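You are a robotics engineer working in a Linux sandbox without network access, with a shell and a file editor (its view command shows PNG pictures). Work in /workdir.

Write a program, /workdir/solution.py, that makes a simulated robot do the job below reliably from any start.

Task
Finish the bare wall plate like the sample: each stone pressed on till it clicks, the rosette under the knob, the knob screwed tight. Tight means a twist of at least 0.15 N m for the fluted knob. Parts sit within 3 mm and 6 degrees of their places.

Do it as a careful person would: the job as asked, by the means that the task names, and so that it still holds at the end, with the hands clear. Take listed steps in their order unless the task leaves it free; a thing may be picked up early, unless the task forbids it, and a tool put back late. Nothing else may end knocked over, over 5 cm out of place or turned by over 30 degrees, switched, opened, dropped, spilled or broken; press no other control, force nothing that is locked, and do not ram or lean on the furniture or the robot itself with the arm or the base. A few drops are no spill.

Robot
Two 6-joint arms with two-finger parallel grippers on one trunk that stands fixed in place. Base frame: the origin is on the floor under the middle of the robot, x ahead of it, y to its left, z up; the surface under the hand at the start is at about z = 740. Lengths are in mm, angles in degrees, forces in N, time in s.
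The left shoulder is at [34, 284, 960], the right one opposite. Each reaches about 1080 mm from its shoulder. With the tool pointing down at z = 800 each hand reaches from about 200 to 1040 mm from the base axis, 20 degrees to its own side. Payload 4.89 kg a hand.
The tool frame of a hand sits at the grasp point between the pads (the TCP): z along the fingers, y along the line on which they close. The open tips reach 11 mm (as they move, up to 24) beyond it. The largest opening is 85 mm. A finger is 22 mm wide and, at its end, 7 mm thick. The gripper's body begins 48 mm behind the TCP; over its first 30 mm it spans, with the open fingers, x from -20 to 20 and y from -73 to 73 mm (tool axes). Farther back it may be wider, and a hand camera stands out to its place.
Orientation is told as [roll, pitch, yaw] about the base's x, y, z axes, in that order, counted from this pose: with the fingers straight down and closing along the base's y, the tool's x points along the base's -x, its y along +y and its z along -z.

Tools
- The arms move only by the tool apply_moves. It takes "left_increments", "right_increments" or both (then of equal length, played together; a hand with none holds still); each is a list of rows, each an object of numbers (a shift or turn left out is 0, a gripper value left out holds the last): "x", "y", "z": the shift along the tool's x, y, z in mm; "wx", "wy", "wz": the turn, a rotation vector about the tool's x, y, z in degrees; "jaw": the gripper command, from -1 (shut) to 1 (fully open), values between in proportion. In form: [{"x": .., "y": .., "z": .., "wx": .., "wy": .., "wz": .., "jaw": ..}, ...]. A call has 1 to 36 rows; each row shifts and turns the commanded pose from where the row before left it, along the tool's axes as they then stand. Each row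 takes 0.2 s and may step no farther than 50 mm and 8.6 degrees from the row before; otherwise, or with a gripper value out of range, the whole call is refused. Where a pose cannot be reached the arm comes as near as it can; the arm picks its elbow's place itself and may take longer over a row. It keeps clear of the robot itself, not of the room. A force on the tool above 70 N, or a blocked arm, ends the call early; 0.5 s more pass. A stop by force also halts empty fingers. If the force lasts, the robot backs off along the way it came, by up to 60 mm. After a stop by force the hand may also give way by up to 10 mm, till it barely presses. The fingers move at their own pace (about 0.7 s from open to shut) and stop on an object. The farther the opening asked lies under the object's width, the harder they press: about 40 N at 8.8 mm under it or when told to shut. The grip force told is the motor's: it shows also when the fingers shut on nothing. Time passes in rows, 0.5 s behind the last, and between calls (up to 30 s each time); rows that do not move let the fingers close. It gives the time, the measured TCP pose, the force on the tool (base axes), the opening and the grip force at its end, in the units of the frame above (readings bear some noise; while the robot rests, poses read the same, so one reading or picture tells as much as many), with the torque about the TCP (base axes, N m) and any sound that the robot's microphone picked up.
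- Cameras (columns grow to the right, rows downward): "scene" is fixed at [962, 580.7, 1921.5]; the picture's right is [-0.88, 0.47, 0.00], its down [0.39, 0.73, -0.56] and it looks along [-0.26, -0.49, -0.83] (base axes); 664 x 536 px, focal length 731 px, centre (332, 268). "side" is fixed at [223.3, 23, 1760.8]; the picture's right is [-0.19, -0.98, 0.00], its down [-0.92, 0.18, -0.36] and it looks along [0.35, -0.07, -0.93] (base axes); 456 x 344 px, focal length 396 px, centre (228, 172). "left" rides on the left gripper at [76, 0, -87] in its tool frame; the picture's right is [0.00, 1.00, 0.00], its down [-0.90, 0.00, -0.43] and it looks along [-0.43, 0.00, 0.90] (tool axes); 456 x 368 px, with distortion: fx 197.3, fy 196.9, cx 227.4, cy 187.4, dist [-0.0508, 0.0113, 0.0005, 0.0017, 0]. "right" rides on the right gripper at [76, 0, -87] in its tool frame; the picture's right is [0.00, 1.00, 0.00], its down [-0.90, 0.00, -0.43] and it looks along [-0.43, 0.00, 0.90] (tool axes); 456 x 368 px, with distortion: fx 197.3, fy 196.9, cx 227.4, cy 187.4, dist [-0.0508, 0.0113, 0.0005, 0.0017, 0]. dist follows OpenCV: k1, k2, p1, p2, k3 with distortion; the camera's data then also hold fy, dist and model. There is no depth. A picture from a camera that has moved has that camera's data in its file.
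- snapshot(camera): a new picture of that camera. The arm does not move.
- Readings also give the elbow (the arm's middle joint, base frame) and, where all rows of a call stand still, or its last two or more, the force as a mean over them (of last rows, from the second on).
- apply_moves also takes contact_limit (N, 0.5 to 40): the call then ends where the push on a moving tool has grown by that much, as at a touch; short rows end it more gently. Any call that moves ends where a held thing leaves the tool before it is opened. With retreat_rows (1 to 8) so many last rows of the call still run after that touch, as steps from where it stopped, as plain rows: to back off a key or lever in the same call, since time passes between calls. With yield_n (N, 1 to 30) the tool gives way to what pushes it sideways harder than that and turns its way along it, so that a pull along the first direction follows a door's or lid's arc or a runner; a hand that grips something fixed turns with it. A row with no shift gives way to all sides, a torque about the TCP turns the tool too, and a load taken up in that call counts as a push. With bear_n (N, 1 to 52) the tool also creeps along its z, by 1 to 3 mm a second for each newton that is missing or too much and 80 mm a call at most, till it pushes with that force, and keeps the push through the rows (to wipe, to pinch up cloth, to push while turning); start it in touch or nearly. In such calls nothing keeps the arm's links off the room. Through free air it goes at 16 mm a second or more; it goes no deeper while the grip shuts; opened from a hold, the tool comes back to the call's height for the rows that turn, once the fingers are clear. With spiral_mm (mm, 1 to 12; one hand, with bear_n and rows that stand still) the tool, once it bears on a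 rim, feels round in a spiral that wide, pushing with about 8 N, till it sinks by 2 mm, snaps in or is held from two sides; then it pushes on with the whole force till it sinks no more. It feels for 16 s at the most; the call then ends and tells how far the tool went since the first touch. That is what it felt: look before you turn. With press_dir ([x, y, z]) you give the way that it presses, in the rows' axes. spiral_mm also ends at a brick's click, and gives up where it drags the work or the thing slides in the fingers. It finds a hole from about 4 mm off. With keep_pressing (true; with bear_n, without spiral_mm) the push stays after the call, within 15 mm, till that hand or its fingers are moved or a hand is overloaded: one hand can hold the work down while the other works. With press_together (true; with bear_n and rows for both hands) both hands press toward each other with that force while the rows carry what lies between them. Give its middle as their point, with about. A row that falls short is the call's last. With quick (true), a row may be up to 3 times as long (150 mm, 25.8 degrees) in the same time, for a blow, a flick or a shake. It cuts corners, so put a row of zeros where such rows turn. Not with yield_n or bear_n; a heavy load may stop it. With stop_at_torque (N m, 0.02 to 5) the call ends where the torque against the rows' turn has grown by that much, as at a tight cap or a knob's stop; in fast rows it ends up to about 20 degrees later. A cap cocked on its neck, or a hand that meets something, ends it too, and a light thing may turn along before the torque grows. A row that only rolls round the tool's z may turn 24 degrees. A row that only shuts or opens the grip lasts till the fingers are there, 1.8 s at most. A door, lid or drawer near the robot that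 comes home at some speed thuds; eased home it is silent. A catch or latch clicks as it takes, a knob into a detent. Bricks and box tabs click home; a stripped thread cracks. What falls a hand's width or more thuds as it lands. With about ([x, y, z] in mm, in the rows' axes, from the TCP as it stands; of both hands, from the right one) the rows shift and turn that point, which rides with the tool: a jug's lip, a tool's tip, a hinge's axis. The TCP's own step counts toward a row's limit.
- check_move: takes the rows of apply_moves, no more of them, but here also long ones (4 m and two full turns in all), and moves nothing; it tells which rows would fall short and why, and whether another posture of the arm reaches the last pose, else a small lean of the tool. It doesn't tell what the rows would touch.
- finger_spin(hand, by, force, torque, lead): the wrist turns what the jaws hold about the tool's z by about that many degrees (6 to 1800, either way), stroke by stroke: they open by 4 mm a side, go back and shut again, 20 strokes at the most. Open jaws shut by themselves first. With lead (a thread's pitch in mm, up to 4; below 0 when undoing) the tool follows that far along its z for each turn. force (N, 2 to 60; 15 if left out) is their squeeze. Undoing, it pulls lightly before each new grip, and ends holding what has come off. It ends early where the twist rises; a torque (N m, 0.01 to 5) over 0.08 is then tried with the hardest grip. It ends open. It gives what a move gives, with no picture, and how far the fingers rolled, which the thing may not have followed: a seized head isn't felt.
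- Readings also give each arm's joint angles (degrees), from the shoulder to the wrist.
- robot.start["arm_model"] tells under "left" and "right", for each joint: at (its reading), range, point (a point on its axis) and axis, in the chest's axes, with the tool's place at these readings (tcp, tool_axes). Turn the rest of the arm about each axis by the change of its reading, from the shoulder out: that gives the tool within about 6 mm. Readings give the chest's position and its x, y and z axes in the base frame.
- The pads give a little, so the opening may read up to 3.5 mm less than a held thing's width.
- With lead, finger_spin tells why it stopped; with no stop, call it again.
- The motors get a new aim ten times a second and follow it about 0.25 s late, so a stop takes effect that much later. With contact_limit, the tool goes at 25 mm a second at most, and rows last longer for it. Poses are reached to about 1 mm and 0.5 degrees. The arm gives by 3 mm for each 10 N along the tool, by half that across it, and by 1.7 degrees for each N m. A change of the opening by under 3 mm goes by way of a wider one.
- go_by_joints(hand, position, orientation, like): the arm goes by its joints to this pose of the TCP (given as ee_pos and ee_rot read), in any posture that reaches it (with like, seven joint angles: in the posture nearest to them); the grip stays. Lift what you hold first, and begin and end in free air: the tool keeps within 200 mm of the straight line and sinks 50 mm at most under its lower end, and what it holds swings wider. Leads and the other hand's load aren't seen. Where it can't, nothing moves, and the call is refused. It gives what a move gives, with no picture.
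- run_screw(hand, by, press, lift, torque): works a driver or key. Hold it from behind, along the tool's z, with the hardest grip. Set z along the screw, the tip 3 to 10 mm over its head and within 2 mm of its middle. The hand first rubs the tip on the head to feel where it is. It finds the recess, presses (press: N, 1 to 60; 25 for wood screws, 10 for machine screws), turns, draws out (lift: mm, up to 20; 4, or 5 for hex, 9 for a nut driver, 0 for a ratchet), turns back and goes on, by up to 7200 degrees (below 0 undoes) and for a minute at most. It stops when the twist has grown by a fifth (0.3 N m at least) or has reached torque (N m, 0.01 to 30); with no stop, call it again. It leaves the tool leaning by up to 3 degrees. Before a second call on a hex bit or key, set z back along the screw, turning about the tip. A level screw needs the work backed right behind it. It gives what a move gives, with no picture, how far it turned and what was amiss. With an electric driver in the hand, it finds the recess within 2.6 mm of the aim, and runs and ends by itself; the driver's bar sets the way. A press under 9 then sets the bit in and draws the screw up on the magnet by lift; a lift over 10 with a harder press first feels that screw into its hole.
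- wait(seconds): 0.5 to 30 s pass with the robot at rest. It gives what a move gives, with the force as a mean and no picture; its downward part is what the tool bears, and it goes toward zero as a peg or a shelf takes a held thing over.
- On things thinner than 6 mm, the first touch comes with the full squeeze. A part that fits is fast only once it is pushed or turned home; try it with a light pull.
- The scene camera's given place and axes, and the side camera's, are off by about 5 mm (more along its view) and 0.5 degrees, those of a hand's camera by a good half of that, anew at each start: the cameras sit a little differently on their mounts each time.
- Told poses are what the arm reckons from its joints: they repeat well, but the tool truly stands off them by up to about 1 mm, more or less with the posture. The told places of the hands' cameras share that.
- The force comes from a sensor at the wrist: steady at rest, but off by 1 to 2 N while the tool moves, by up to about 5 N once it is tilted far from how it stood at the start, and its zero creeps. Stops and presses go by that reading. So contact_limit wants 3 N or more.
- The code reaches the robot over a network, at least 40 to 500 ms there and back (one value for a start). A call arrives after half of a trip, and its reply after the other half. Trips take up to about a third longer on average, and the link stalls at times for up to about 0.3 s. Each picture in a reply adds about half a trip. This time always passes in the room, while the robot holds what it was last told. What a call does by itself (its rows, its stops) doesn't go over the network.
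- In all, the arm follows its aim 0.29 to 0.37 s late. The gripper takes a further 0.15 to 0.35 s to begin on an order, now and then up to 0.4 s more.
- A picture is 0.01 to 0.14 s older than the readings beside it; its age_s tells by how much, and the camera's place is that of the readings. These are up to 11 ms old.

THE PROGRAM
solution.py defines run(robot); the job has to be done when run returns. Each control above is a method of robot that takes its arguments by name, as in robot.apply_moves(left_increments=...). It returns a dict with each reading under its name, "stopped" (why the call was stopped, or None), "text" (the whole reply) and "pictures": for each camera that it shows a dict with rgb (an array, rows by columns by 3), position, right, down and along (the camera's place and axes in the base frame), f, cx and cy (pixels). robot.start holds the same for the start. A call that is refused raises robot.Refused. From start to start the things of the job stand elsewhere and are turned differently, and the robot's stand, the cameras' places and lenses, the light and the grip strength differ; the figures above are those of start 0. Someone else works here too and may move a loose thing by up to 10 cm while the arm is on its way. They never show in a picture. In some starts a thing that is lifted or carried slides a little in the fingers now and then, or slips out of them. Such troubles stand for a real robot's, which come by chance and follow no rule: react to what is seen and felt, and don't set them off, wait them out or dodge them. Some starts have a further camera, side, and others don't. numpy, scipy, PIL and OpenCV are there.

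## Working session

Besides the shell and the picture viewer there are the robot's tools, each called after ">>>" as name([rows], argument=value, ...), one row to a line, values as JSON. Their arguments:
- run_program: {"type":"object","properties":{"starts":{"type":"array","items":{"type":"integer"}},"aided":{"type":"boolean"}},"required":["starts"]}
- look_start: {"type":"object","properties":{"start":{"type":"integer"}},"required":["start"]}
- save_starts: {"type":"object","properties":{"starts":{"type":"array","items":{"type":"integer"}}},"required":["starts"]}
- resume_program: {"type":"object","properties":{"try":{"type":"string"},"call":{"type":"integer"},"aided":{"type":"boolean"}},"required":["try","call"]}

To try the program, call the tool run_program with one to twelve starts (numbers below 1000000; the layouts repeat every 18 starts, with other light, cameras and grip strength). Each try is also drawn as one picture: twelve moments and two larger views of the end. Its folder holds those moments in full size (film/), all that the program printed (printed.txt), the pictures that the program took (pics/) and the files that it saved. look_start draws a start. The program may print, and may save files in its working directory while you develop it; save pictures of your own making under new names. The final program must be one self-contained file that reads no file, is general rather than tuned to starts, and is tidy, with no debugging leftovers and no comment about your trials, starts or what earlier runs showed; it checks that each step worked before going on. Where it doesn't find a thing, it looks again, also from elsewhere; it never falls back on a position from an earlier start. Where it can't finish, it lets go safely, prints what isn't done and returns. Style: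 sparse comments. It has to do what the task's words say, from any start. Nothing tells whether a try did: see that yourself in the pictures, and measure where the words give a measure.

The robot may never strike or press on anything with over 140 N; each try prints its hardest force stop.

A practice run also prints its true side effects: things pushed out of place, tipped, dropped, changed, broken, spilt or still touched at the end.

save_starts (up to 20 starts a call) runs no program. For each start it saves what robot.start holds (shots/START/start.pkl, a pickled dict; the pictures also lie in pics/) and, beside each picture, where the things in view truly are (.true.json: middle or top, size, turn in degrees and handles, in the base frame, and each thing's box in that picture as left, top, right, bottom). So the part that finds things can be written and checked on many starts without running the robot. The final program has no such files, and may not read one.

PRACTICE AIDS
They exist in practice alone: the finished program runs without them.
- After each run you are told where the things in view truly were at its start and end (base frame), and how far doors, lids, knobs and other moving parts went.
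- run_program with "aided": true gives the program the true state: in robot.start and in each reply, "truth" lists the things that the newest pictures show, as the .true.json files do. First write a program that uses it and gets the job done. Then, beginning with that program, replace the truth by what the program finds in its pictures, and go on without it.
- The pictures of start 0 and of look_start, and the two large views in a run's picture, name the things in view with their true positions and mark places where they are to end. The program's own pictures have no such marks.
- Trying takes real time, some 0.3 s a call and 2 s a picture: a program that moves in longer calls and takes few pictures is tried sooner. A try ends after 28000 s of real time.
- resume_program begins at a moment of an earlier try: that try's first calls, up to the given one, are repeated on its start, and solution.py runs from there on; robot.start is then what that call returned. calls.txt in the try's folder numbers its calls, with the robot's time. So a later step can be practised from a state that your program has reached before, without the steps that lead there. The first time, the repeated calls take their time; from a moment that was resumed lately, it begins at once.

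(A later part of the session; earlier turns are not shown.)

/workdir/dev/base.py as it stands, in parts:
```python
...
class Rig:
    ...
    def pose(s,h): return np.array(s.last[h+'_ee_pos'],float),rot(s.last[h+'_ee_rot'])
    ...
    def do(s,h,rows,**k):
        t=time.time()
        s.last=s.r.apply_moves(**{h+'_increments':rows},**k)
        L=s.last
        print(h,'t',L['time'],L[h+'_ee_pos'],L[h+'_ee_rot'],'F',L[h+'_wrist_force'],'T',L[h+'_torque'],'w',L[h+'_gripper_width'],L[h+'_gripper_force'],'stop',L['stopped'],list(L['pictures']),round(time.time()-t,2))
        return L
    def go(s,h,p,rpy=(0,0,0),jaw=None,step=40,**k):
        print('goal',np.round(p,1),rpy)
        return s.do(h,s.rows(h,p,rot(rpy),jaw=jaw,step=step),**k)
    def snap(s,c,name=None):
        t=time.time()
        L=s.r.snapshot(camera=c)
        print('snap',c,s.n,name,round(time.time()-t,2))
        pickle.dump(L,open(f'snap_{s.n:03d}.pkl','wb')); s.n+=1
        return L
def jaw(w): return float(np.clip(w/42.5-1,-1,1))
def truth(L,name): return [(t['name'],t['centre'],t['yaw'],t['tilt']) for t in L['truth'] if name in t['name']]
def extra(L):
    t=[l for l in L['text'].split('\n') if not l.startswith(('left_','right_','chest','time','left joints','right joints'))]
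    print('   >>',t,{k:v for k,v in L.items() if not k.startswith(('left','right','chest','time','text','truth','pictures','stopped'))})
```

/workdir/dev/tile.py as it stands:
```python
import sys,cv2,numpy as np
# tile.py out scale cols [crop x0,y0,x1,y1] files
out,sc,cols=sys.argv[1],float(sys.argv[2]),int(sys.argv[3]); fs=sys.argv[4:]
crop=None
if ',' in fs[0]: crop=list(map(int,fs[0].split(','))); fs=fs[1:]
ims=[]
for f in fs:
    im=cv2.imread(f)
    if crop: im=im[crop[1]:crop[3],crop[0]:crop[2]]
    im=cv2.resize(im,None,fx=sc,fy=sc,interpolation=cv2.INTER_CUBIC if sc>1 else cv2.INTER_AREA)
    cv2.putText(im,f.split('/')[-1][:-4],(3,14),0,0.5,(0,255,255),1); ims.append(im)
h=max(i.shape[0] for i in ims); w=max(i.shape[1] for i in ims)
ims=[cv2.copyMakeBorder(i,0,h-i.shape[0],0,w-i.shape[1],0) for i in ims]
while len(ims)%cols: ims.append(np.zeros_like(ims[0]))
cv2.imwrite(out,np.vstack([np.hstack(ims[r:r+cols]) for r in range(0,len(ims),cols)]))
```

>>> run_program(starts=[0], aided=true)

```text
start 0: the program ran to its end; ended at 122 s after 69 calls; force stops 0; side effects: none; picture: runs/005_start0/film.png
truly, at the start (base frame, mm): bare wall plate middle [647.0, -45.0, 753.0], turned -90.0 degrees; enamel rosette middle [559.0, 148.0, 745.0], turned -144.0 degrees; fluted knob middle [629.0, -346.0, 755.0], turned 160.0 degrees; green stone middle [701.0, 284.0, 749.0], turned 126.0 degrees; green stone middle [777.0, -254.0, 749.0], turned 159.0 degrees; green stone middle [737.0, 112.0, 749.0], turned 179.0 degrees; green stone middle [541.0, -259.0, 749.0], turned 90.0 degrees; red stone middle [760.0, 154.0, 749.0], turned 175.0 degrees; blue stone middle [889.0, 202.0, 749.0], turned -112.0 degrees; red stone middle [442.0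, -253.0, 749.0], turned 46.0 degrees; blue stone middle [811.0, -95.0, 749.0], turned -100.0 degrees; red stone middle [518.0, 231.0, 749.0], turned 147.0 degrees; blue stone middle [453.0, 21.0, 749.0], turned 67.0 degrees; red stone middle [638.0, -259.0, 749.0], turned -170.0 degrees; blue stone middle [745.0, -382.0, 749.0], turned -118.0 degrees
truly, at the end (base frame, mm): bare wall plate middle [648.0, -45.0, 753.0], turned -90.0 degrees; enamel rosette middle [559.0, 148.0, 745.0], turned -144.0 degrees; fluted knob middle [629.0, -346.0, 755.0], turned 160.0 degrees; green stone middle [701.0, 284.0, 749.0], turned 126.0 degrees; green stone middle [777.0, -254.0, 749.0], turned 159.0 degrees; green stone middle [737.0, 112.0, 749.0], turned 179.0 degrees; green stone middle [541.0, -259.0, 749.0], turned 90.0 degrees; red stone middle [760.0, 154.0, 749.0], turned 175.0 degrees; blue stone middle [889.0, 202.0, 749.0], turned -112.0 degrees; red stone middle [442.0, -253.0, 749.0], turned 46.0 degrees; blue stone middle [811.0, -95.0, 749.0], turned -100.0 degrees; red stone middle [565.0, -45.0, 756.0], turned 147.0 degrees; blue stone middle [453.0, 21.0, 749.0], turned 67.0 degrees; red stone middle [638.0, -259.0, 749.0], turned -170.0 degrees; blue stone middle [745.0, -382.0, 749.0], turned -118.0 degrees
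top None [] 3.92
snap left 7 None 1.94
goal [564.5 -45.  790. ] (0, 0, 0)
left t 95.1 [565.1, -44.9, 790.6] [0.2, -0.1, 0.0] F [0.4, -0.4, 0.5] T [0.06, 0.05, 0.03] w 25.0 39.6 stop None [] 2.01
snap left 8 None 2.48
left t 99.0 [564.9, -45.3, 776.5] [0.2, -0.1, 0.0] F [-0.6, -0.4, 1.4] T [-0.02, -0.02, 0.0] w 25.0 39.5 stop stopped in row 11 (left hand): the force on the tool changed by as much as was asked; the commanded pose now lies on the row's line, as far along as the tool got [] 4.64
   >> ["stopped in row 11 (left hand): the force on the tool changed by as much as was asked; the commanded pose now lies on the row's line, as far along as the tool got"] {}
left t 100.8 [565.0, -45.2, 776.7] [0.2, -0.1, 0.0] F [-0.4, -0.2, 1.3] T [0.02, -0.06, 0.0] w 25.0 39.6 stop None [] 2.58
snap left 9 None 2.33
left t 103.3 [564.8, -45.3, 776.5] [0.1, -0.1, 0.0] F [-0.9, -0.4, 3.3] T [-0.02, -0.02, 0.0] w 25.0 40.0 stop None [] 2.69
   >> [] {}
left t 105.2 [564.6, -45.5, 776.1] [0.1, 0.0, 0.0] F [-1.6, -0.5, 4.9] T [0.01, 0.03, 0.0] w 25.0 39.9 stop None [] 2.68
   >> [] {}
left t 107.1 [564.4, -45.4, 773.8] [0.0, 0.0, 0.0] F [-2.7, -2.1, 4.5] T [-0.07, -0.06, 0.0] w 25.0 39.8 stop None [] 2.73
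   >> [] {}
left t 108.9 [564.5, -45.2, 772.6] [-0.1, 0.1, 0.0] F [-6.2, 0.8, 5.1] T [-0.25, -0.07, -0.01] w 25.0 40.8 stop None [] 3.36
   >> ['heard: snap'] {'heard': 'snap'}
left t 110.7 [564.5, -45.2, 772.6] [-0.2, 0.1, 0.1] F [-6.1, 2.9, 9.0] T [-0.18, -0.07, 0.01] w 25.0 39.4 stop None [] 1.95
   >> [] {}
left t 112.5 [564.6, -45.2, 772.6] [-0.1, 0.1, 0.1] F [-6.4, 3.1, 10.8] T [-0.15, -0.04, 0.02] w 25.0 40.0 stop None [] 1.64
   >> [] {}
left t 114.2 [564.6, -45.3, 772.6] [-0.1, 0.1, 0.0] F [-8.5, 1.8, 16.0] T [-0.1, 0.0, 0.03] w 25.0 39.9 stop None [] 1.81
   >> [] {}
left t 116.0 [564.7, -45.3, 772.5] [0.0, 0.0, 0.1] F [-7.6, 4.0, 18.3] T [-0.02, 0.04, 0.02] w 25.0 39.6 stop None [] 3.24
   >> [] {}
snap left 10 None 2.01
left t 119.3 [564.7, -45.4, 772.5] [0.0, 0.0, 0.1] F [0.3, -0.9, 0.7] T [0.13, 0.04, -0.01] w 39.8 0.1 stop None [] 3.67
goal [564.5 -45.  820. ] (0, 0, 0)
left t 120.8 [564.7, -44.7, 812.3] [0.0, 0.0, 0.1] F [-0.1, 0.7, 1.2] T [-0.11, -0.01, 0.0] w 39.8 0.0 stop None [] 1.4
snap left 11 None 1.76
[('red stone', [760.0, 154.0, 749.0], 175.0, 0), ('red stone', [442.0, -253.0, 749.0], 46.0, 0), ('red stone', [565.0, -45.0, 756.0], 147.0, 0), ('red stone', [638.0, -259.0, 749.0], -170.0, 0)] [('bare wall plate', [648.0, -45.0, 753.0], -90.0, 0)]
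```

```bash
cd /workdir; cut -c1-150 runs/005_start0/printed.txt | grep -v '>>' | grep -v '^goal' | grep -v ^snap | head -48 | cut -c1-125; ls runs/005_start0/pics/*left.png; P=runs/005_start0/pics; python3 dev/tile.py dev/b.png 2.2 4 120,150,340,330 $(ls $P/*left.png | tail -12)
```

```text
left t 2.4 [599.2, 260.0, 789.8] [-0.1, -0.1, 0.0] F [0.4, 0.0, 1.5] T [0.01, 0.07, 0.01] w 85.0 0.1 stop None [] 1.9
left t 4.6 [599.2, 260.0, 789.8] [0.0, -0.1, 0.0] F [0.3, -0.1, 1.4] T [0.03, 0.05, 0.0] w 85.0 0.1 stop None [] 1.63
left t 6.7 [600.7, 259.6, 768.2] [0.0, -0.1, 0.0] F [0.0, -0.5, 1.3] T [0.06, 0.01, -0.01] w 85.0 0.0 stop None [] 1.91
left t 10.5 [600.7, 259.6, 750.8] [0.0, -0.1, 0.0] F [0.1, 0.4, 1.4] T [-0.07, 0.01, -0.01] w 85.0 0.3 stop stopped in row 12
left t 12.2 [600.7, 259.6, 750.8] [0.0, -0.1, 0.0] F [0.2, 0.5, 1.4] T [-0.08, 0.04, 0.01] w 85.0 0.2 stop None [] 2.56
left t 14.3 [599.5, 260.1, 790.3] [0.0, -0.1, 0.0] F [-0.1, 0.2, 1.2] T [-0.03, -0.02, -0.03] w 45.2 0.0 stop None [] 2.51
left t 16.4 [599.5, 260.1, 790.2] [0.0, -0.1, 0.0] F [-0.1, 0.6, 1.0] T [-0.08, -0.02, -0.03] w 45.2 0.0 stop None [] 1.94
left t 18.6 [600.2, 260.0, 767.8] [0.0, 0.1, 0.0] F [-0.3, 0.4, 0.8] T [-0.05, -0.04, 0.01] w 45.2 0.1 stop None [] 1.47
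left t 20.8 [600.3, 260.3, 761.7] [0.0, 0.1, 0.0] F [0.1, -0.2, 2.2] T [0.04, -0.02, 0.0] w 45.2 0.0 stop stopped in row 6 (l
left t 22.6 [600.3, 260.2, 761.7] [0.0, 0.1, 0.0] F [-0.2, 0.0, 1.9] T [0.0, -0.03, 0.01] w 45.2 0.1 stop None [] 1.51
left t 24.6 [600.1, 260.3, 789.9] [0.0, 0.1, 0.0] F [-0.1, 0.2, 0.2] T [-0.03, -0.01, -0.03] w 22.2 0.0 stop None [] 2.56
left t 26.9 [600.1, 260.3, 789.9] [0.0, 0.1, 0.0] F [-0.2, -0.1, 0.5] T [0.01, -0.04, -0.02] w 22.2 0.1 stop None [] 1.95
left t 29.0 [600.0, 259.3, 768.2] [0.0, 0.1, 0.0] F [-0.1, 0.3, 0.1] T [-0.03, -0.02, -0.01] w 22.2 0.1 stop None [] 1.44
left t 31.0 [599.9, 259.2, 764.2] [0.0, 0.1, 0.0] F [0.3, 0.2, 1.7] T [-0.02, 0.01, -0.01] w 22.2 0.2 stop stopped in row 5 (
left t 32.7 [599.9, 259.2, 764.2] [0.0, 0.1, 0.0] F [-0.1, 0.1, 1.0] T [-0.01, -0.02, 0.0] w 22.2 0.1 stop None [] 1.38
left t 34.9 [600.6, 260.5, 789.9] [0.0, 0.1, 0.0] F [0.0, 0.3, 1.1] T [-0.06, -0.01, -0.01] w 0.0 28.4 stop None [] 1.29
left t 37.1 [600.6, 260.5, 789.8] [0.0, 0.1, 0.0] F [0.1, 0.4, 0.9] T [-0.07, 0.01, -0.02] w 0.0 29.1 stop None [] 2.39
left t 39.1 [599.3, 259.9, 768.1] [0.0, 0.1, 0.0] F [-0.3, 0.2, 1.3] T [-0.02, -0.06, 0.0] w 0.0 28.8 stop None [] 1.44
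left t 41.1 [599.3, 259.9, 764.0] [0.0, 0.1, 0.0] F [-0.5, -0.6, 2.1] T [0.09, -0.1, 0.01] w 0.0 28.8 stop stopped in row 5 (
left t 42.9 [599.3, 259.9, 764.0] [0.0, 0.1, 0.0] F [-0.7, -0.6, 1.5] T [0.1, -0.12, 0.0] w 0.0 29.2 stop None [] 1.84
left t 44.4 [599.8, 260.0, 819.7] [-0.2, -0.4, 0.0] F [-0.4, 0.0, 0.7] T [-0.01, -0.04, -0.01] w 0.0 29.0 stop None [] 1.23
left t 47.2 [585.1, -20.0, 819.9] [0.3, 0.2, 0.1] F [0.1, -0.1, 1.1] T [-0.01, 0.03, -0.01] w 0.0 28.7 stop None [] 2.62
left t 48.8 [585.6, -19.9, 777.9] [0.0, -0.1, 0.1] F [0.3, 0.2, 1.6] T [-0.03, 0.03, -0.02] w 0.0 29.4 stop None [] 1.96
left t 51.2 [585.6, -20.1, 770.9] [0.0, -0.1, 0.1] F [-0.2, 0.6, 1.5] T [-0.08, -0.04, 0.0] w 0.0 29.2 stop stopped in row 7 
left t 53.0 [585.6, -20.1, 770.9] [0.0, -0.1, 0.1] F [-0.4, 0.7, 0.7] T [-0.11, -0.07, -0.01] w 0.0 29.8 stop None [] 1.78
left t 54.6 [601.1, -44.6, 799.5] [0.0, -0.1, 0.1] F [0.3, 0.3, 0.7] T [-0.03, 0.03, -0.02] w 0.0 28.7 stop None [] 2.23
left t 56.0 [602.8, -45.0, 787.3] [0.0, -0.1, -0.3] F [0.0, 0.2, 0.8] T [-0.02, -0.01, -0.01] w 0.0 29.2 stop None [] 1.94
left t 59.0 [603.1, -45.4, 776.4] [0.0, -0.1, -0.4] F [0.1, 0.4, 1.0] T [-0.05, 0.0, 0.01] w 0.0 29.8 stop stopped in row 10 
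left t 60.8 [603.1, -45.4, 776.4] [0.0, -0.1, -0.4] F [0.1, 0.2, 0.5] T [-0.02, 0.01, 0.01] w 0.0 28.7 stop None [] 3.34
left t 62.4 [646.8, -44.7, 810.0] [-0.4, 0.2, 0.1] F [-0.1, 0.1, 0.8] T [-0.03, -0.04, -0.01] w 0.0 28.8 stop None [] 1.8
left t 63.8 [646.9, -44.9, 800.2] [0.0, -0.1, 0.1] F [-0.2, -0.2, 1.5] T [0.03, -0.03, 0.0] w 0.0 28.9 stop None [] 1.39
left t 66.6 [646.8, -44.9, 789.7] [0.0, -0.1, 0.1] F [-0.5, -0.1, 1.2] T [0.04, -0.03, -0.01] w 0.0 28.7 stop stopped in row 
left t 68.3 [646.9, -45.0, 789.8] [0.0, -0.1, 0.1] F [-0.1, 0.3, 1.3] T [-0.02, -0.01, -0.01] w 0.0 28.5 stop None [] 2.82
left t 69.7 [646.9, -45.2, 810.3] [0.1, 0.1, 0.1] F [-0.1, -0.4, 1.0] T [0.04, -0.02, -0.03] w 0.0 28.8 stop None [] 1.7
left t 71.7 [525.6, -44.5, 810.3] [0.1, 0.1, 0.1] F [-0.4, -0.1, 0.9] T [0.03, -0.07, -0.01] w 0.0 28.9 stop None [] 1.75
left t 73.1 [524.8, -45.4, 795.3] [-0.1, -0.2, -0.4] F [0.8, 0.2, 1.5] T [-0.04, 0.12, 0.01] w 0.0 28.9 stop None [] 1.71
left t 76.6 [524.5, -45.1, 779.9] [-0.1, -0.2, -0.4] F [0.5, 0.4, 1.9] T [-0.02, 0.03, 0.0] w 0.0 30.2 stop stopped in row 12
left t 78.4 [524.5, -45.1, 779.9] [-0.1, -0.2, -0.4] F [0.2, 0.0, 1.5] T [0.01, 0.01, 0.0] w 0.0 30.3 stop None [] 2.34
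left t 80.0 [525.2, -44.5, 819.5] [0.1, 0.2, 0.1] F [0.1, -0.1, 1.0] T [0.01, 0.0, -0.04] w 0.0 28.9 stop None [] 2.68
left t 82.5 [517.4, 231.0, 820.5] [0.0, -0.1, 0.0] F [-0.4, -0.7, 0.5] T [0.12, -0.06, -0.01] w 44.9 0.1 stop None [] 2.6
left t 84.1 [518.3, 230.7, 765.6] [0.1, 0.0, 0.0] F [-0.2, -0.3, 0.9] T [0.04, -0.04, 0.0] w 44.9 0.0 stop None [] 1.43
left t 87.5 [518.2, 230.7, 765.5] [0.1, -0.1, 0.0] F [-0.1, -0.2, 1.0] T [0.02, -0.01, 0.01] w 25.0 39.8 stop None [] 3.25
left t 89.8 [518.1, 230.9, 820.2] [0.1, -0.1, 0.0] F [-0.2, -0.1, 0.5] T [-0.02, -0.03, -0.02] w 25.0 40.0 stop None [] 2.45
left t 93.0 [563.9, -44.3, 820.0] [-0.2, 0.2, 0.0] F [-0.2, 0.0, 0.7] T [-0.01, -0.02, -0.02] w 25.0 39.0 stop None [] 3.92
left t 95.1 [565.1, -44.9, 790.6] [0.2, -0.1, 0.0] F [0.4, -0.4, 0.5] T [0.06, 0.05, 0.03] w 25.0 39.6 stop None [] 2.01
left t 99.0 [564.9, -45.3, 776.5] [0.2, -0.1, 0.0] F [-0.6, -0.4, 1.4] T [-0.02, -0.02, 0.0] w 25.0 39.5 stop stopped in row 
left t 100.8 [565.0, -45.2, 776.7] [0.2, -0.1, 0.0] F [-0.4, -0.2, 1.3] T [0.02, -0.06, 0.0] w 25.0 39.6 stop None [] 2.58
left t 103.3 [564.8, -45.3, 776.5] [0.1, -0.1, 0.0] F [-0.9, -0.4, 3.3] T [-0.02, -0.02, 0.0] w 25.0 40.0 stop None [] 2.69
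runs/005_start0/pics/000_left.png
runs/005_start0/pics/003_left.png
runs/005_start0/pics/012_left.png
runs/005_start0/pics/019_left.png
runs/005_start0/pics/027_left.png
runs/005_start0/pics/060_left.png
runs/005_start0/pics/062_left.png
runs/005_start0/pics/065_left.png
runs/005_start0/pics/067_left.png
runs/005_start0/pics/070_left.png
runs/005_start0/pics/074_left.png
runs/005_start0/pics/085_left.png
runs/005_start0/pics/089_left.png
```

View /workdir/dev/b.png

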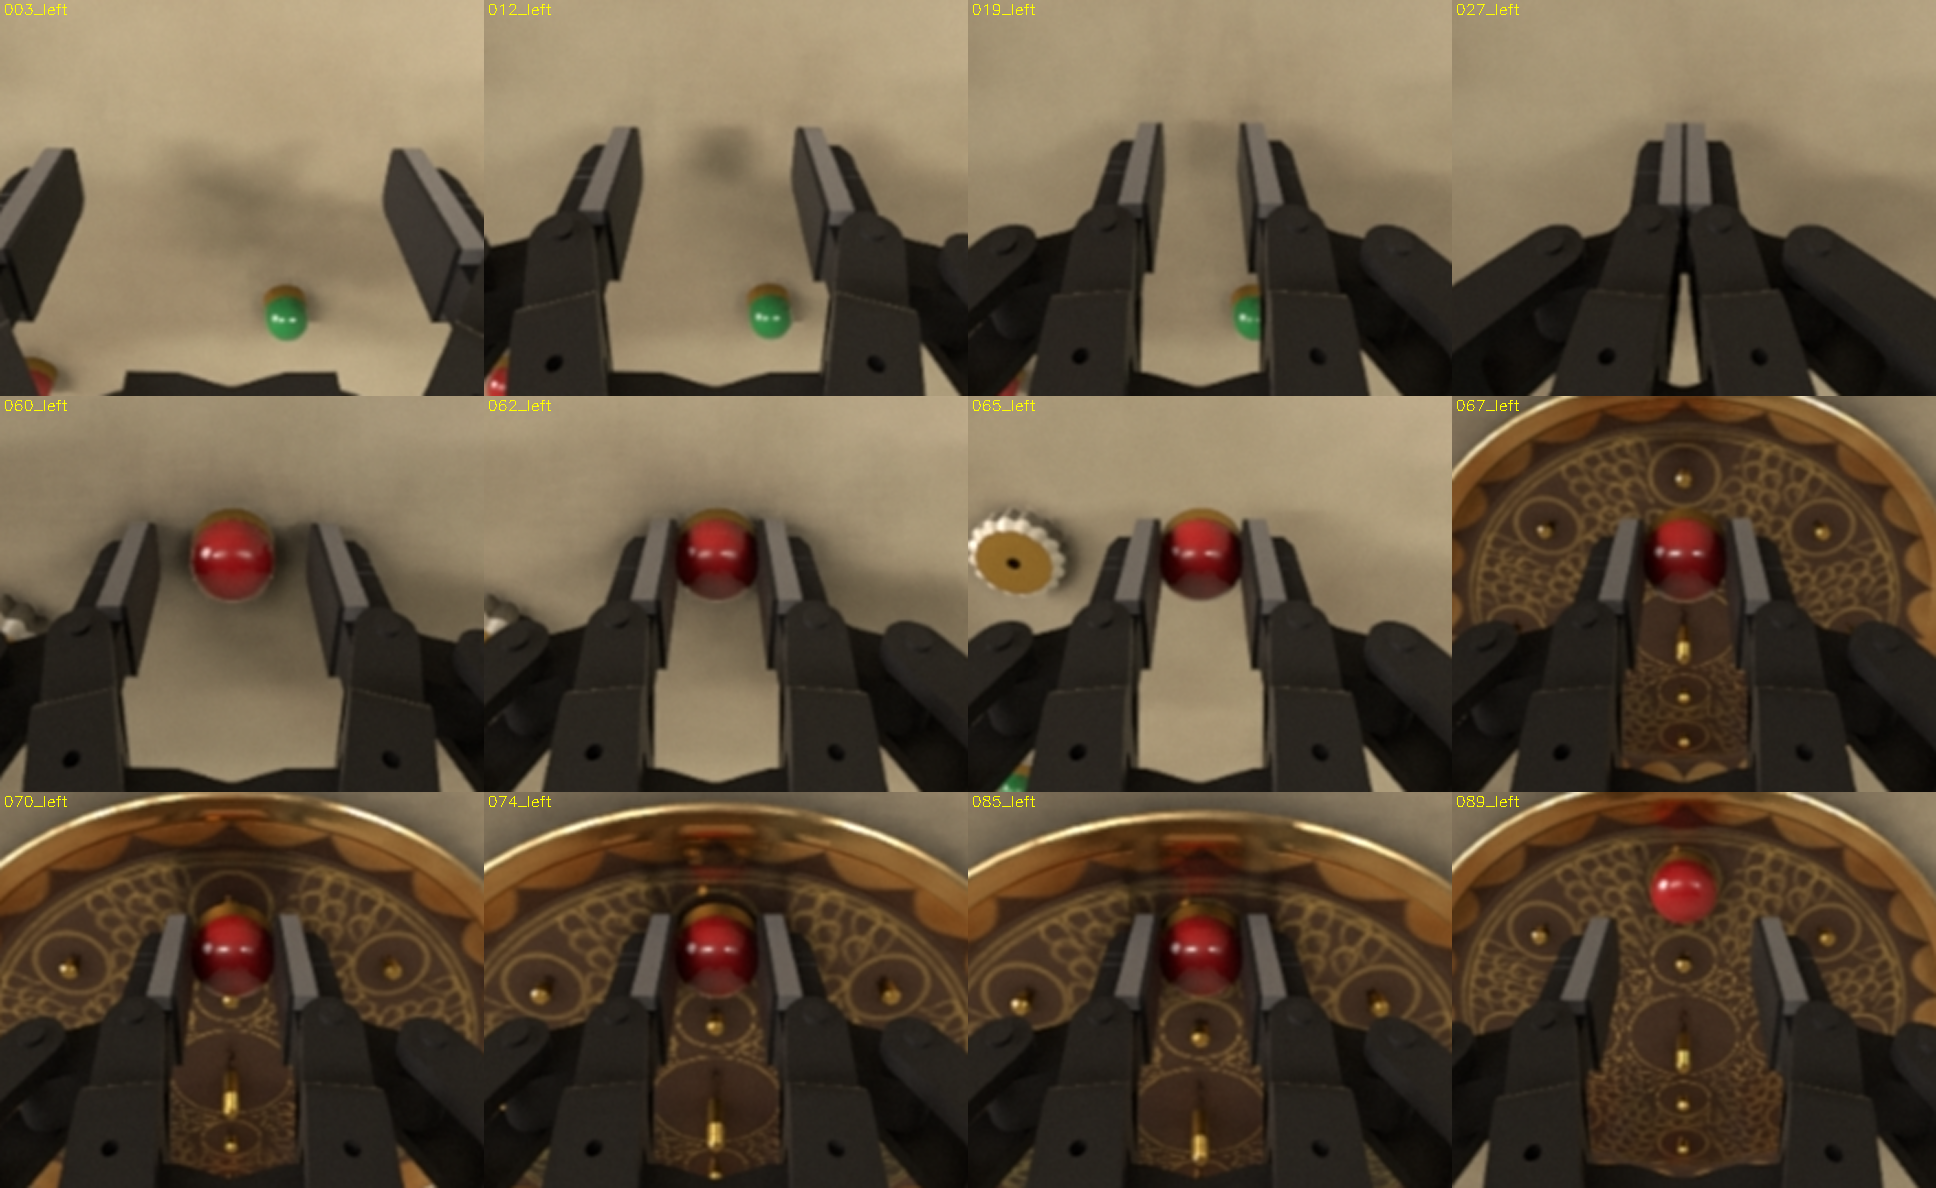

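```bash
cd /workdir; cat dev/base.py > solution.py; cat >> solution.py <<'E'
def run(robot):
    g=Rig(robot); h='left'
    def T(name,near=None):
        L=robot.snapshot(camera='scene'); t=truth(L,name)
        if near is not None: t=[min(t,key=lambda t:np.hypot(t[1][0]-near[0],t[1][1]-near[1]))]
        return t[0]
    def pick(xy,z,w,yaw=0):
        g.go(h,[*xy,800],(0,0,yaw),jaw=jaw(w)); g.go(h,[*xy,z],(0,0,yaw)); g.do(h,[{'jaw':-1}]); g.snap(h); off=np.array(xy)-g.pose(h)[0][:2]; print('off',off)
        g.go(h,[*xy,805],(0,0,yaw))
    def fine(p,yaw=0):
        g.go(h,p,(0,0,yaw)); g.go(h,p,(0,0,yaw))
    for xy,peg,off,kw in (((518,231),(647-82.5,-45),(0,2),{}),((701,284),(647-45,-45),(0,3),dict(spiral_mm=4)),((737,112),(647,-45+45),(0,1),dict(spiral_mm=4))):
        pick(xy,765.5,42)
        p=np.add(peg,off)
        g.go(h,[*p,805]); fine([*p,782])
        L=g.do(h,[{}]*8,bear_n=14,**kw); extra(L); g.snap(h)
        g.do(h,[{'jaw':jaw(36)}]); g.go(h,[*p,815]); print(T('stone',peg),T('plate'))
    pick((559,148),763.5,62,45)
    c=T('plate')[1][:2]
    g.go(h,[*c,815],(0,0,45)); g.snap(h); fine([*c,793],45); g.snap(h)
    L=g.do(h,[{'z':2}]*14,contact_limit=4); extra(L)
    L=g.do(h,[{}]*3,bear_n=6,spiral_mm=4); extra(L); g.snap(h)
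    g.do(h,[{'jaw':jaw(54)}]); g.go(h,[*c,830],(0,0,45)); g.snap(h); print(T('rosette'),T('plate'))
    g.go(h,[600,350,950])
    h='right'
    k=T('knob')[1][:2]; g.go(h,[*k,860]); k=T('knob')[1][:2]; g.go(h,[*k,800]); g.snap(h)
    pick(k,772,45)
    g.go(h,[*c,825]); g.snap(h); fine([*c,803]); g.snap(h)
    L=g.do(h,[{'z':1.5}]*14,contact_limit=4); extra(L)
    L=g.do(h,[{}]*3,bear_n=6,spiral_mm=3); extra(L); g.snap(h); print(T('knob'))
E
```

```text
(no output)
```

>>> run_program(starts=[0], aided=true)

```text
start 0: the program ran to its end; ended at 146 s after 81 calls; force stops 0; side effects: jewel boss is still touched; picture: runs/006_start0/film.png
truly, at the start (base frame, mm): bare wall plate middle [647.0, -45.0, 753.0], turned -90.0 degrees; enamel rosette middle [559.0, 148.0, 745.0], turned -144.0 degrees; fluted knob middle [629.0, -346.0, 755.0], turned 160.0 degrees; green stone middle [701.0, 284.0, 749.0], turned 126.0 degrees; green stone middle [777.0, -254.0, 749.0], turned 159.0 degrees; green stone middle [737.0, 112.0, 749.0], turned 179.0 degrees; green stone middle [541.0, -259.0, 749.0], turned 90.0 degrees; red stone middle [760.0, 154.0, 749.0], turned 175.0 degrees; blue stone middle [889.0, 202.0, 749.0], turned -112.0 degrees; red stone middle [442.0, -253.0, 749.0], turned 46.0 degrees; blue stone middle [811.0, -95.0, 749.0], turned -100.0 degrees; red stone middle [518.0, 231.0, 749.0], turned 147.0 degrees; blue stone middle [453.0, 21.0, 749.0], turned 67.0 degrees; red stone middle [638.0, -259.0, 749.0], turned -170.0 degrees; blue stone middle [745.0, -382.0, 749.0], turned -118.0 degrees
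truly, at the end (base frame, mm): bare wall plate middle [638.0, -40.0, 753.0], turned -91.0 degrees; enamel rosette middle [638.0, -39.0, 752.0], turned -149.0 degrees; fluted knob middle [648.0, -46.0, 773.0], turned 160.0 degrees; green stone middle [593.0, -39.0, 756.0], turned 126.0 degrees; green stone middle [777.0, -254.0, 749.0], turned 159.0 degrees; green stone middle [639.0, 5.0, 756.0], turned 178.0 degrees; green stone middle [541.0, -259.0, 749.0], turned 90.0 degrees; red stone middle [760.0, 154.0, 749.0], turned 175.0 degrees; blue stone middle [889.0, 202.0, 749.0], turned -112.0 degrees; red stone middle [442.0, -253.0, 749.0], turned 46.0 degrees; blue stone middle [811.0, -95.0, 749.0], turned -100.0 degrees; red stone middle [555.0, -38.0, 757.0], turned 139.0 degrees; blue stone middle [453.0, 21.0, 749.0], turned 67.0 degrees; red stone middle [638.0, -259.0, 749.0], turned -170.0 degrees; blue stone middle [745.0, -382.0, 749.0], turned -118.0 degrees
60.] (0, 0, 0)
right t 120.0 [628.5, -346.2, 860.2] [-0.2, 0.1, 0.2] F [0.1, 0.3, 0.4] T [-0.04, 0.0, 0.01] w 85.0 0.0 stop None [] 1.72
goal [ 629. -346.  800.] (0, 0, 0)
right t 122.3 [629.5, -345.9, 799.6] [0.3, -0.2, -0.3] F [0.2, -0.6, 0.2] T [0.1, 0.02, 0.0] w 85.0 0.1 stop None [] 1.32
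snap right 11 None 1.28
goal [ 629. -346.  800.] (0, 0, 0)
right t 125.1 [629.6, -346.0, 799.6] [-0.2, 0.0, 0.2] F [0.4, 0.2, 0.4] T [-0.02, 0.07, 0.0] w 45.2 0.0 stop None [] 1.34
goal [ 629. -346.  772.] (0, 0, 0)
right t 126.4 [628.3, -346.2, 772.7] [-0.2, 0.2, -0.3] F [0.1, -0.3, 0.8] T [0.06, 0.01, 0.01] w 45.2 0.1 stop None [] 1.05
right t 128.4 [628.3, -346.2, 772.4] [-0.1, 0.1, -0.3] F [-0.1, 0.2, 0.6] T [0.04, 0.01, 0.0] w 24.2 39.4 stop None [] 1.41
snap right 12 None 1.71
off [0.7 0.2]
goal [ 629. -346.  805.] (0, 0, 0)
right t 130.6 [628.7, -345.9, 805.0] [-0.1, 0.1, 0.2] F [-0.4, -0.1, -0.5] T [0.03, -0.05, 0.0] w 24.2 40.0 stop None [] 1.71
goal [647. -45. 825.] (0, 0, 0)
right t 133.3 [647.7, -45.4, 826.6] [0.1, 0.0, 0.2] F [0.1, 0.2, -0.4] T [-0.02, 0.02, 0.0] w 24.2 40.3 stop None [] 3.26
snap right 13 None 1.4
goal [647. -45. 803.] (0, 0, 0)
right t 135.4 [646.8, -44.8, 803.3] [0.1, 0.0, -0.4] F [0.4, 0.0, 0.1] T [0.02, 0.06, 0.0] w 24.2 39.6 stop None [] 1.56
goal [647. -45. 803.] (0, 0, 0)
right t 136.8 [646.6, -45.0, 802.2] [0.2, 0.0, 0.2] F [0.3, 0.5, 0.0] T [-0.06, 0.04, 0.01] w 24.2 39.9 stop None [] 1.6
snap right 14 None 1.15
right t 139.5 [646.9, -44.9, 798.4] [0.2, 0.0, 0.1] F [-0.2, 0.1, 0.8] T [-0.01, 0.01, 0.01] w 24.2 39.9 stop stopped in row 5 (right hand): the force on the tool changed by as much as was asked; the commanded pose now lies on the row's line, as far along as the tool got [] 2.6
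   >> ["stopped in row 5 (right hand): the force on the tool changed by as much as was asked; the commanded pose now lies on the row's line, as far along as the tool got"] {}
right t 144.6 [647.6, -46.4, 790.4] [0.0, -0.2, 0.1] F [0.6, 0.2, 1.2] T [0.03, -0.02, 0.01] w 24.2 39.2 stop stopped in row 3 (right hand): it sank and bears again, or is held from two sides; the commanded pose is now the measured one [] 9.54
   >> ['the right tool went since the first touch: [0.4, -1.6, -8.0]', 'stopped in row 3 (right hand): it sank and bears again, or is held from two sides; the commanded pose is now the measured one'] {'the right tool went since the first touch': [0.4, -1.6, -8.0]}
snap right 15 None 2.04
('fluted knob', [648.0, -46.0, 773.0], 160.0, 1)
```

```bash
cd /workdir; grep -A1 -B1 -E ">>|^\(" runs/006_start0/printed.txt | grep -v -E '^(goal|snap|--)' | sed -E 's/stop stopped in row.*\[\]/STOP/; s/the commanded pose[^"]*//' | cut -c1-260 | head -32; P=runs/006_start0/pics; python3 dev/tile.py dev/b.png 2.0 4 120,130,340,310 $(ls $P/*left.png $P/*right.png | grep -v 000_ | sort| tail -16)
```

```text
left t 16.0 [565.2, -43.2, 777.7] [0.1, -0.4, 0.0] F [-3.3, 3.0, 15.2] T [-0.05, 0.03, -0.03] w 24.6 39.8 stop None [] 2.76
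   >> [] {}
left t 20.3 [563.8, -42.6, 808.4] [-0.1, 0.2, 0.0] F [-0.3, -0.2, 1.5] T [0.03, -0.05, -0.01] w 36.3 0.0 stop None [] 1.5
('red stone', [567.0, -41.0, 760.0], 139.0, 20) ('bare wall plate', [647.0, -45.0, 753.0], -90.0, 0)
left t 43.5 [602.4, -45.6, 772.9] [0.4, -0.2, 0.0] F [-0.3, -0.7, 3.0] T [-0.01, -0.05, 0.01] w 19.5 39.8 STOP 8.6
   >> ['the left tool went since the first touch: [0.6, -4.1, -5.4]', 'heard: snap', 'stopped in row 8 (left hand): it sank and bears again, or is held from two sides; 
left t 47.7 [601.8, -42.3, 814.8] [0.0, 0.1, 0.0] F [0.0, 0.3, 0.0] T [-0.05, 0.01, -0.03] w 35.5 0.0 stop None [] 1.08
('green stone', [602.0, -45.0, 756.0], 127.0, 0) ('bare wall plate', [647.0, -45.0, 753.0], -90.0, 0)
left t 65.8 [647.1, -0.3, 772.2] [0.1, 0.1, 0.0] F [0.0, 0.0, 2.4] T [0.05, -0.04, -0.02] w 19.9 39.5 STOP 4.41
   >> ['the left tool went since the first touch: [-0.3, -0.4, -3.8]', 'heard: snap', 'stopped in row 8 (left hand): it sank and bears again, or is held from two sides; 
left t 69.8 [646.6, 1.3, 814.4] [-0.4, -0.1, 0.0] F [-0.4, 0.3, 0.7] T [-0.04, -0.06, -0.02] w 35.5 0.1 stop None [] 1.07
('green stone', [647.0, 0.0, 756.0], 178.0, 0) ('bare wall plate', [647.0, -45.0, 753.0], -90.0, 0)
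left t 90.7 [647.0, -45.0, 771.1] [0.0, -0.1, 45.2] F [-0.3, -0.2, 1.7] T [0.06, -0.06, 0.0] w 43.3 39.6 STOP 3.11
   >> ["stopped in row 13 (left hand): the force on the tool changed by as much as was asked; "] {}
left t 106.7 [637.9, -39.4, 770.3] [-0.1, 0.0, 44.9] F [-2.8, -6.9, 7.4] T [-0.12, 0.0, -0.01] w 42.5 37.9 stop None [] 25.01
   >> ['the left tool went since the first touch: [-9.1, 5.5, -1.0]'] {'the left tool went since the first touch': [-9.1, 5.5, -1.0]}
('enamel rosette', [638.0, -39.0, 752.0], -150.0, 0) ('bare wall plate', [638.0, -40.0, 753.0], -91.0, 0)
right t 139.5 [646.9, -44.9, 798.4] [0.2, 0.0, 0.1] F [-0.2, 0.1, 0.8] T [-0.01, 0.01, 0.01] w 24.2 39.9 STOP 2.6
   >> ["stopped in row 5 (right hand): the force on the tool changed by as much as was asked; "] {}
right t 144.6 [647.6, -46.4, 790.4] [0.0, -0.2, 0.1] F [0.6, 0.2, 1.2] T [0.03, -0.02, 0.01] w 24.2 39.2 STOP 9.54
   >> ['the right tool went since the first touch: [0.4, -1.6, -8.0]', 'stopped in row 3 (right hand): it sank and bears again, or is held from two sides; 
('fluted knob', [648.0, -46.0, 773.0], 160.0, 1)
```

View /workdir/dev/b.png

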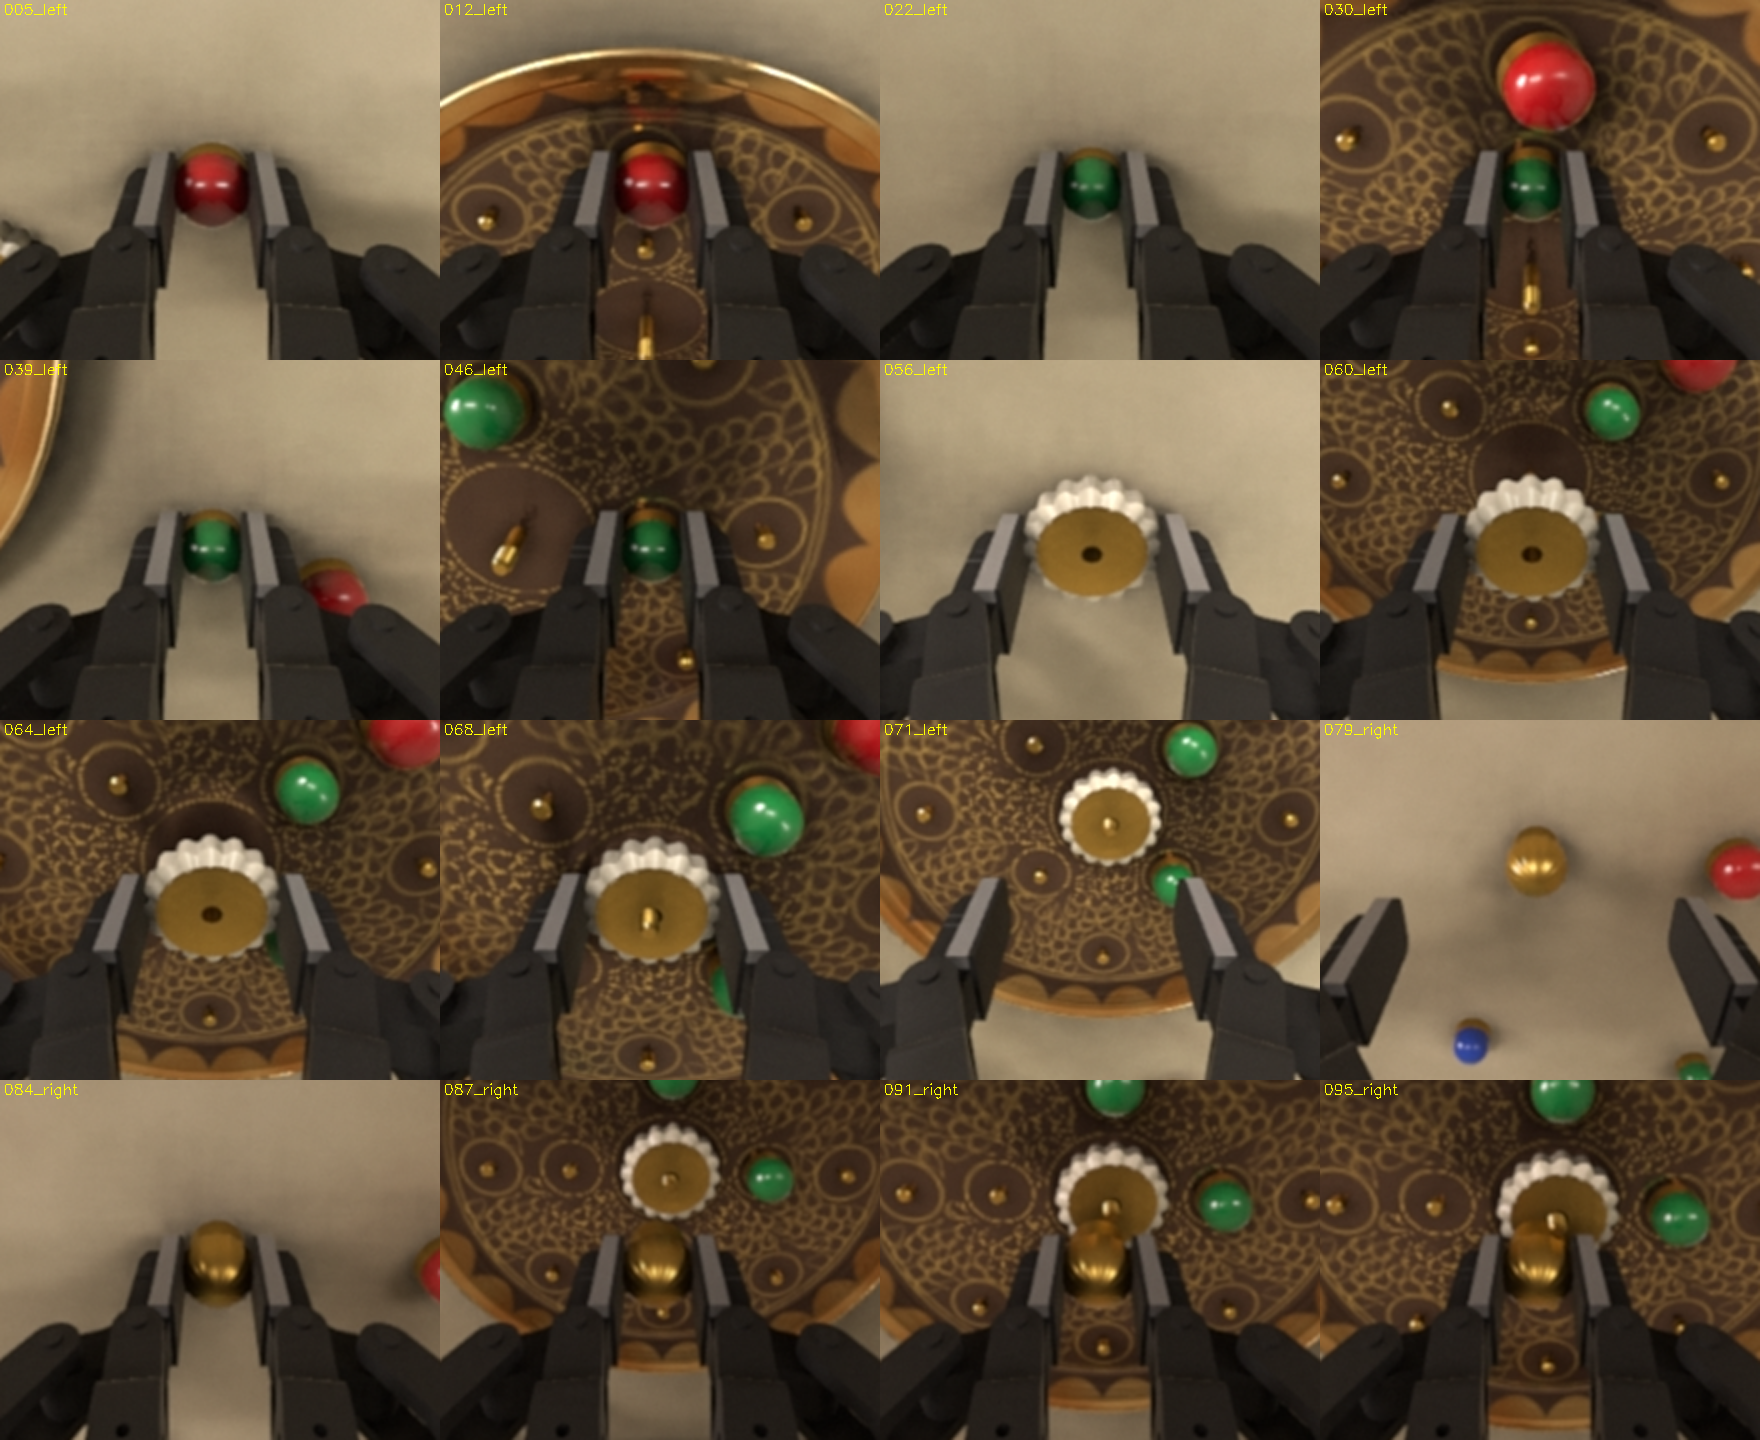

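```bash
cd /workdir; tail -14 runs/006_start0/calls.txt; cat dev/base.py > solution.py; cat >> solution.py <<'E'
def run(robot):
    g=Rig(robot); h='right'
    def T(name,near=None):
        L=robot.snapshot(camera='scene'); t=truth(L,name)
        return t[0]
    def fine(p,yaw=0):
        g.go(h,p,(0,0,yaw)); g.go(h,p,(0,0,yaw))
    c=T('plate')[1][:2]
    fine([*c,803]); g.snap(h)
    L=g.do(h,[{'z':1.0}]*14,contact_limit=4); extra(L); g.snap(h); print(T('knob'))
    for i in range(3):
        L=robot.finger_spin(hand=h,by=720,force=15,torque=0.25,lead=1.0); g.last=L
        print(L['time'],L[h+'_ee_pos'],L[h+'_ee_rot'],L[h+'_wrist_force'],L[h+'_torque'],L[h+'_gripper_width'],L[h+'_joint angles']); extra(L)
        print(T('knob'),T('rosette'),T('plate')); g.snap(h)
        if L['stopped']: break
E
```

```text
68 125.1 s apply_moves
69 126.4 s apply_moves
70 128.4 s apply_moves
71 128.9 s snapshot
72 130.6 s apply_moves
73 133.3 s apply_moves
74 133.8 s snapshot
75 135.4 s apply_moves
76 136.8 s apply_moves
77 137.2 s snapshot
78 139.5 s apply_moves
79 144.6 s apply_moves
80 145.1 s snapshot
81 146.0 s snapshot
```

>>> resume_program(try="006_start0", call=72, aided=true)

```text
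start 0: the program ran to its end; ended at 309 s after 22 calls; force stops 0; side effects: none; picture: runs/007_start0/film.png
truly, at the start (base frame, mm): bare wall plate middle [647.0, -45.0, 753.0], turned -90.0 degrees; enamel rosette middle [559.0, 148.0, 745.0], turned -144.0 degrees; fluted knob middle [629.0, -346.0, 755.0], turned 160.0 degrees; green stone middle [701.0, 284.0, 749.0], turned 126.0 degrees; green stone middle [777.0, -254.0, 749.0], turned 159.0 degrees; green stone middle [737.0, 112.0, 749.0], turned 179.0 degrees; green stone middle [541.0, -259.0, 749.0], turned 90.0 degrees; red stone middle [760.0, 154.0, 749.0], turned 175.0 degrees; blue stone middle [889.0, 202.0, 749.0], turned -112.0 degrees; red stone middle [442.0, -253.0, 749.0], turned 46.0 degrees; blue stone middle [811.0, -95.0, 749.0], turned -100.0 degrees; red stone middle [518.0, 231.0, 749.0], turned 147.0 degrees; blue stone middle [453.0, 21.0, 749.0], turned 67.0 degrees; red stone middle [638.0, -259.0, 749.0], turned -170.0 degrees; blue stone middle [745.0, -382.0, 749.0], turned -118.0 degrees
truly, at the end (base frame, mm): bare wall plate middle [638.0, -40.0, 753.0], turned -91.0 degrees; enamel rosette middle [637.0, -39.0, 752.0], turned -150.0 degrees; fluted knob middle [638.0, -40.0, 772.0], turned 159.0 degrees; green stone middle [593.0, -39.0, 756.0], turned 126.0 degrees; green stone middle [777.0, -254.0, 749.0], turned 159.0 degrees; green stone middle [638.0, 5.0, 756.0], turned 178.0 degrees; green stone middle [541.0, -259.0, 749.0], turned 90.0 degrees; red stone middle [760.0, 154.0, 749.0], turned 175.0 degrees; blue stone middle [889.0, 202.0, 749.0], turned -112.0 degrees; red stone middle [442.0, -253.0, 749.0], turned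 46.0 degrees; blue stone middle [811.0, -95.0, 749.0], turned -100.0 degrees; red stone middle [555.0, -38.0, 757.0], turned 139.0 degrees; blue stone middle [453.0, 21.0, 749.0], turned 67.0 degrees; red stone middle [638.0, -259.0, 749.0], turned -170.0 degrees; blue stone middle [745.0, -382.0, 749.0], turned -118.0 degrees
goal [638. -40. 803.] (0, 0, 0)
right t 134.0 [638.8, -40.1, 804.2] [0.2, -0.1, 0.1] F [0.1, 0.3, -0.4] T [-0.04, 0.01, 0.01] w 24.2 39.4 stop None [] 3.37
goal [638. -40. 803.] (0, 0, 0)
right t 135.5 [638.0, -40.2, 802.9] [0.2, -0.1, 0.2] F [0.1, 0.1, -0.4] T [0.0, 0.02, 0.0] w 24.2 39.6 stop None [] 1.46
snap right 0 None 1.38
right t 138.9 [637.5, -40.1, 796.5] [0.1, 0.0, -0.4] F [-0.3, 0.1, -0.1] T [-0.06, -0.01, -0.01] w 24.2 39.9 stop stopped in row 8 (right hand): the force on the tool changed by as much as was asked; the commanded pose now lies on the row's line, as far along as the tool got [] 4.06
   >> ["stopped in row 8 (right hand): the force on the tool changed by as much as was asked; the commanded pose now lies on the row's line, as far along as the tool got"] {}
snap right 1 None 2.15
('fluted knob', [638.0, -40.0, 778.0], 160.0, 0)
192.5 [636.8, -40.2, 794.6] [0.5, -0.2, 0.3] [0.4, 0.2, -0.1] [-0.02, 0.05, 0.0] 35.5 [22.0, 40.0, 0.0, 89.5, 129.9, 89.6, 21.8]
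   >> ['fingers rolled: 720.0', 'strokes: 6'] {'fingers rolled': 720.0, 'strokes': 6}
('fluted knob', [638.0, -40.0, 776.0], 161.0, 0) ('enamel rosette', [638.0, -39.0, 752.0], -150.0, 0) ('bare wall plate', [638.0, -40.0, 753.0], -91.0, 0)
snap right 2 None 1.22
248.6 [637.3, -40.3, 792.5] [1.0, -0.9, 0.9] [0.0, -0.1, 0.5] [0.02, -0.02, 0.0] 35.5 [21.9, 40.0, 0.0, 90.3, 131.4, 89.4, 21.1]
   >> ['fingers rolled: 720.0', 'strokes: 6'] {'fingers rolled': 720.0, 'strokes': 6}
('fluted knob', [638.0, -40.0, 774.0], 161.0, 0) ('enamel rosette', [637.0, -39.0, 752.0], -150.0, 0) ('bare wall plate', [638.0, -40.0, 753.0], -91.0, 0)
snap right 3 None 1.38
306.0 [637.2, -40.3, 790.3] [1.3, -0.7, 0.9] [-0.3, -0.5, 0.0] [0.08, -0.04, 0.0] 35.5 [21.8, 40.2, 0.0, 90.3, 131.7, 89.0, 20.9]
   >> ['fingers rolled: 720.0', 'strokes: 6'] {'fingers rolled': 720.0, 'strokes': 6}
('fluted knob', [638.0, -40.0, 772.0], 159.0, 0) ('enamel rosette', [637.0, -39.0, 752.0], -150.0, 0) ('bare wall plate', [638.0, -40.0, 753.0], -91.0, 0)
snap right 4 None 1.62
```

```bash
cd /workdir; tail -3 runs/007_start0/calls.txt; cat dev/base.py > solution.py; cat >> solution.py <<'E'
def run(robot):
    g=Rig(robot); h='right'
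    def T(name,near=None):
        L=robot.snapshot(camera='scene'); t=truth(L,name)
        return t[0]
    L=robot.finger_spin(hand=h,by=720,force=15,torque=0.25,lead=1.0); g.last=L
    print(L['time'],L[h+'_ee_pos'],L[h+'_ee_rot'],L[h+'_wrist_force'],L[h+'_torque'],L[h+'_gripper_width'],L[h+'_joint angles']); extra(L)
    print(T('knob'),T('rosette'),T('plate')); g.snap(h)
    g.do(h,[{'jaw':-1}])
    for i in range(8):
        L=g.do(h,[{'wz':2},{},{}]); extra(L)
    print(T('knob'),T('rosette'),T('plate'))
    g.do(h,[{'jaw':0}])
    p,R=g.pose(h); g.go(h,p+[0,0,50]); g.snap(h)
    g.go(h,[790,-45,900],(0,-35,0)); g.snap(h)
    g.go(h,[880,-45,930],(0,-40,0)); g.snap(h)
E
```

```text
92 307.2 s snapshot
93 307.9 s snapshot
94 308.6 s snapshot
```

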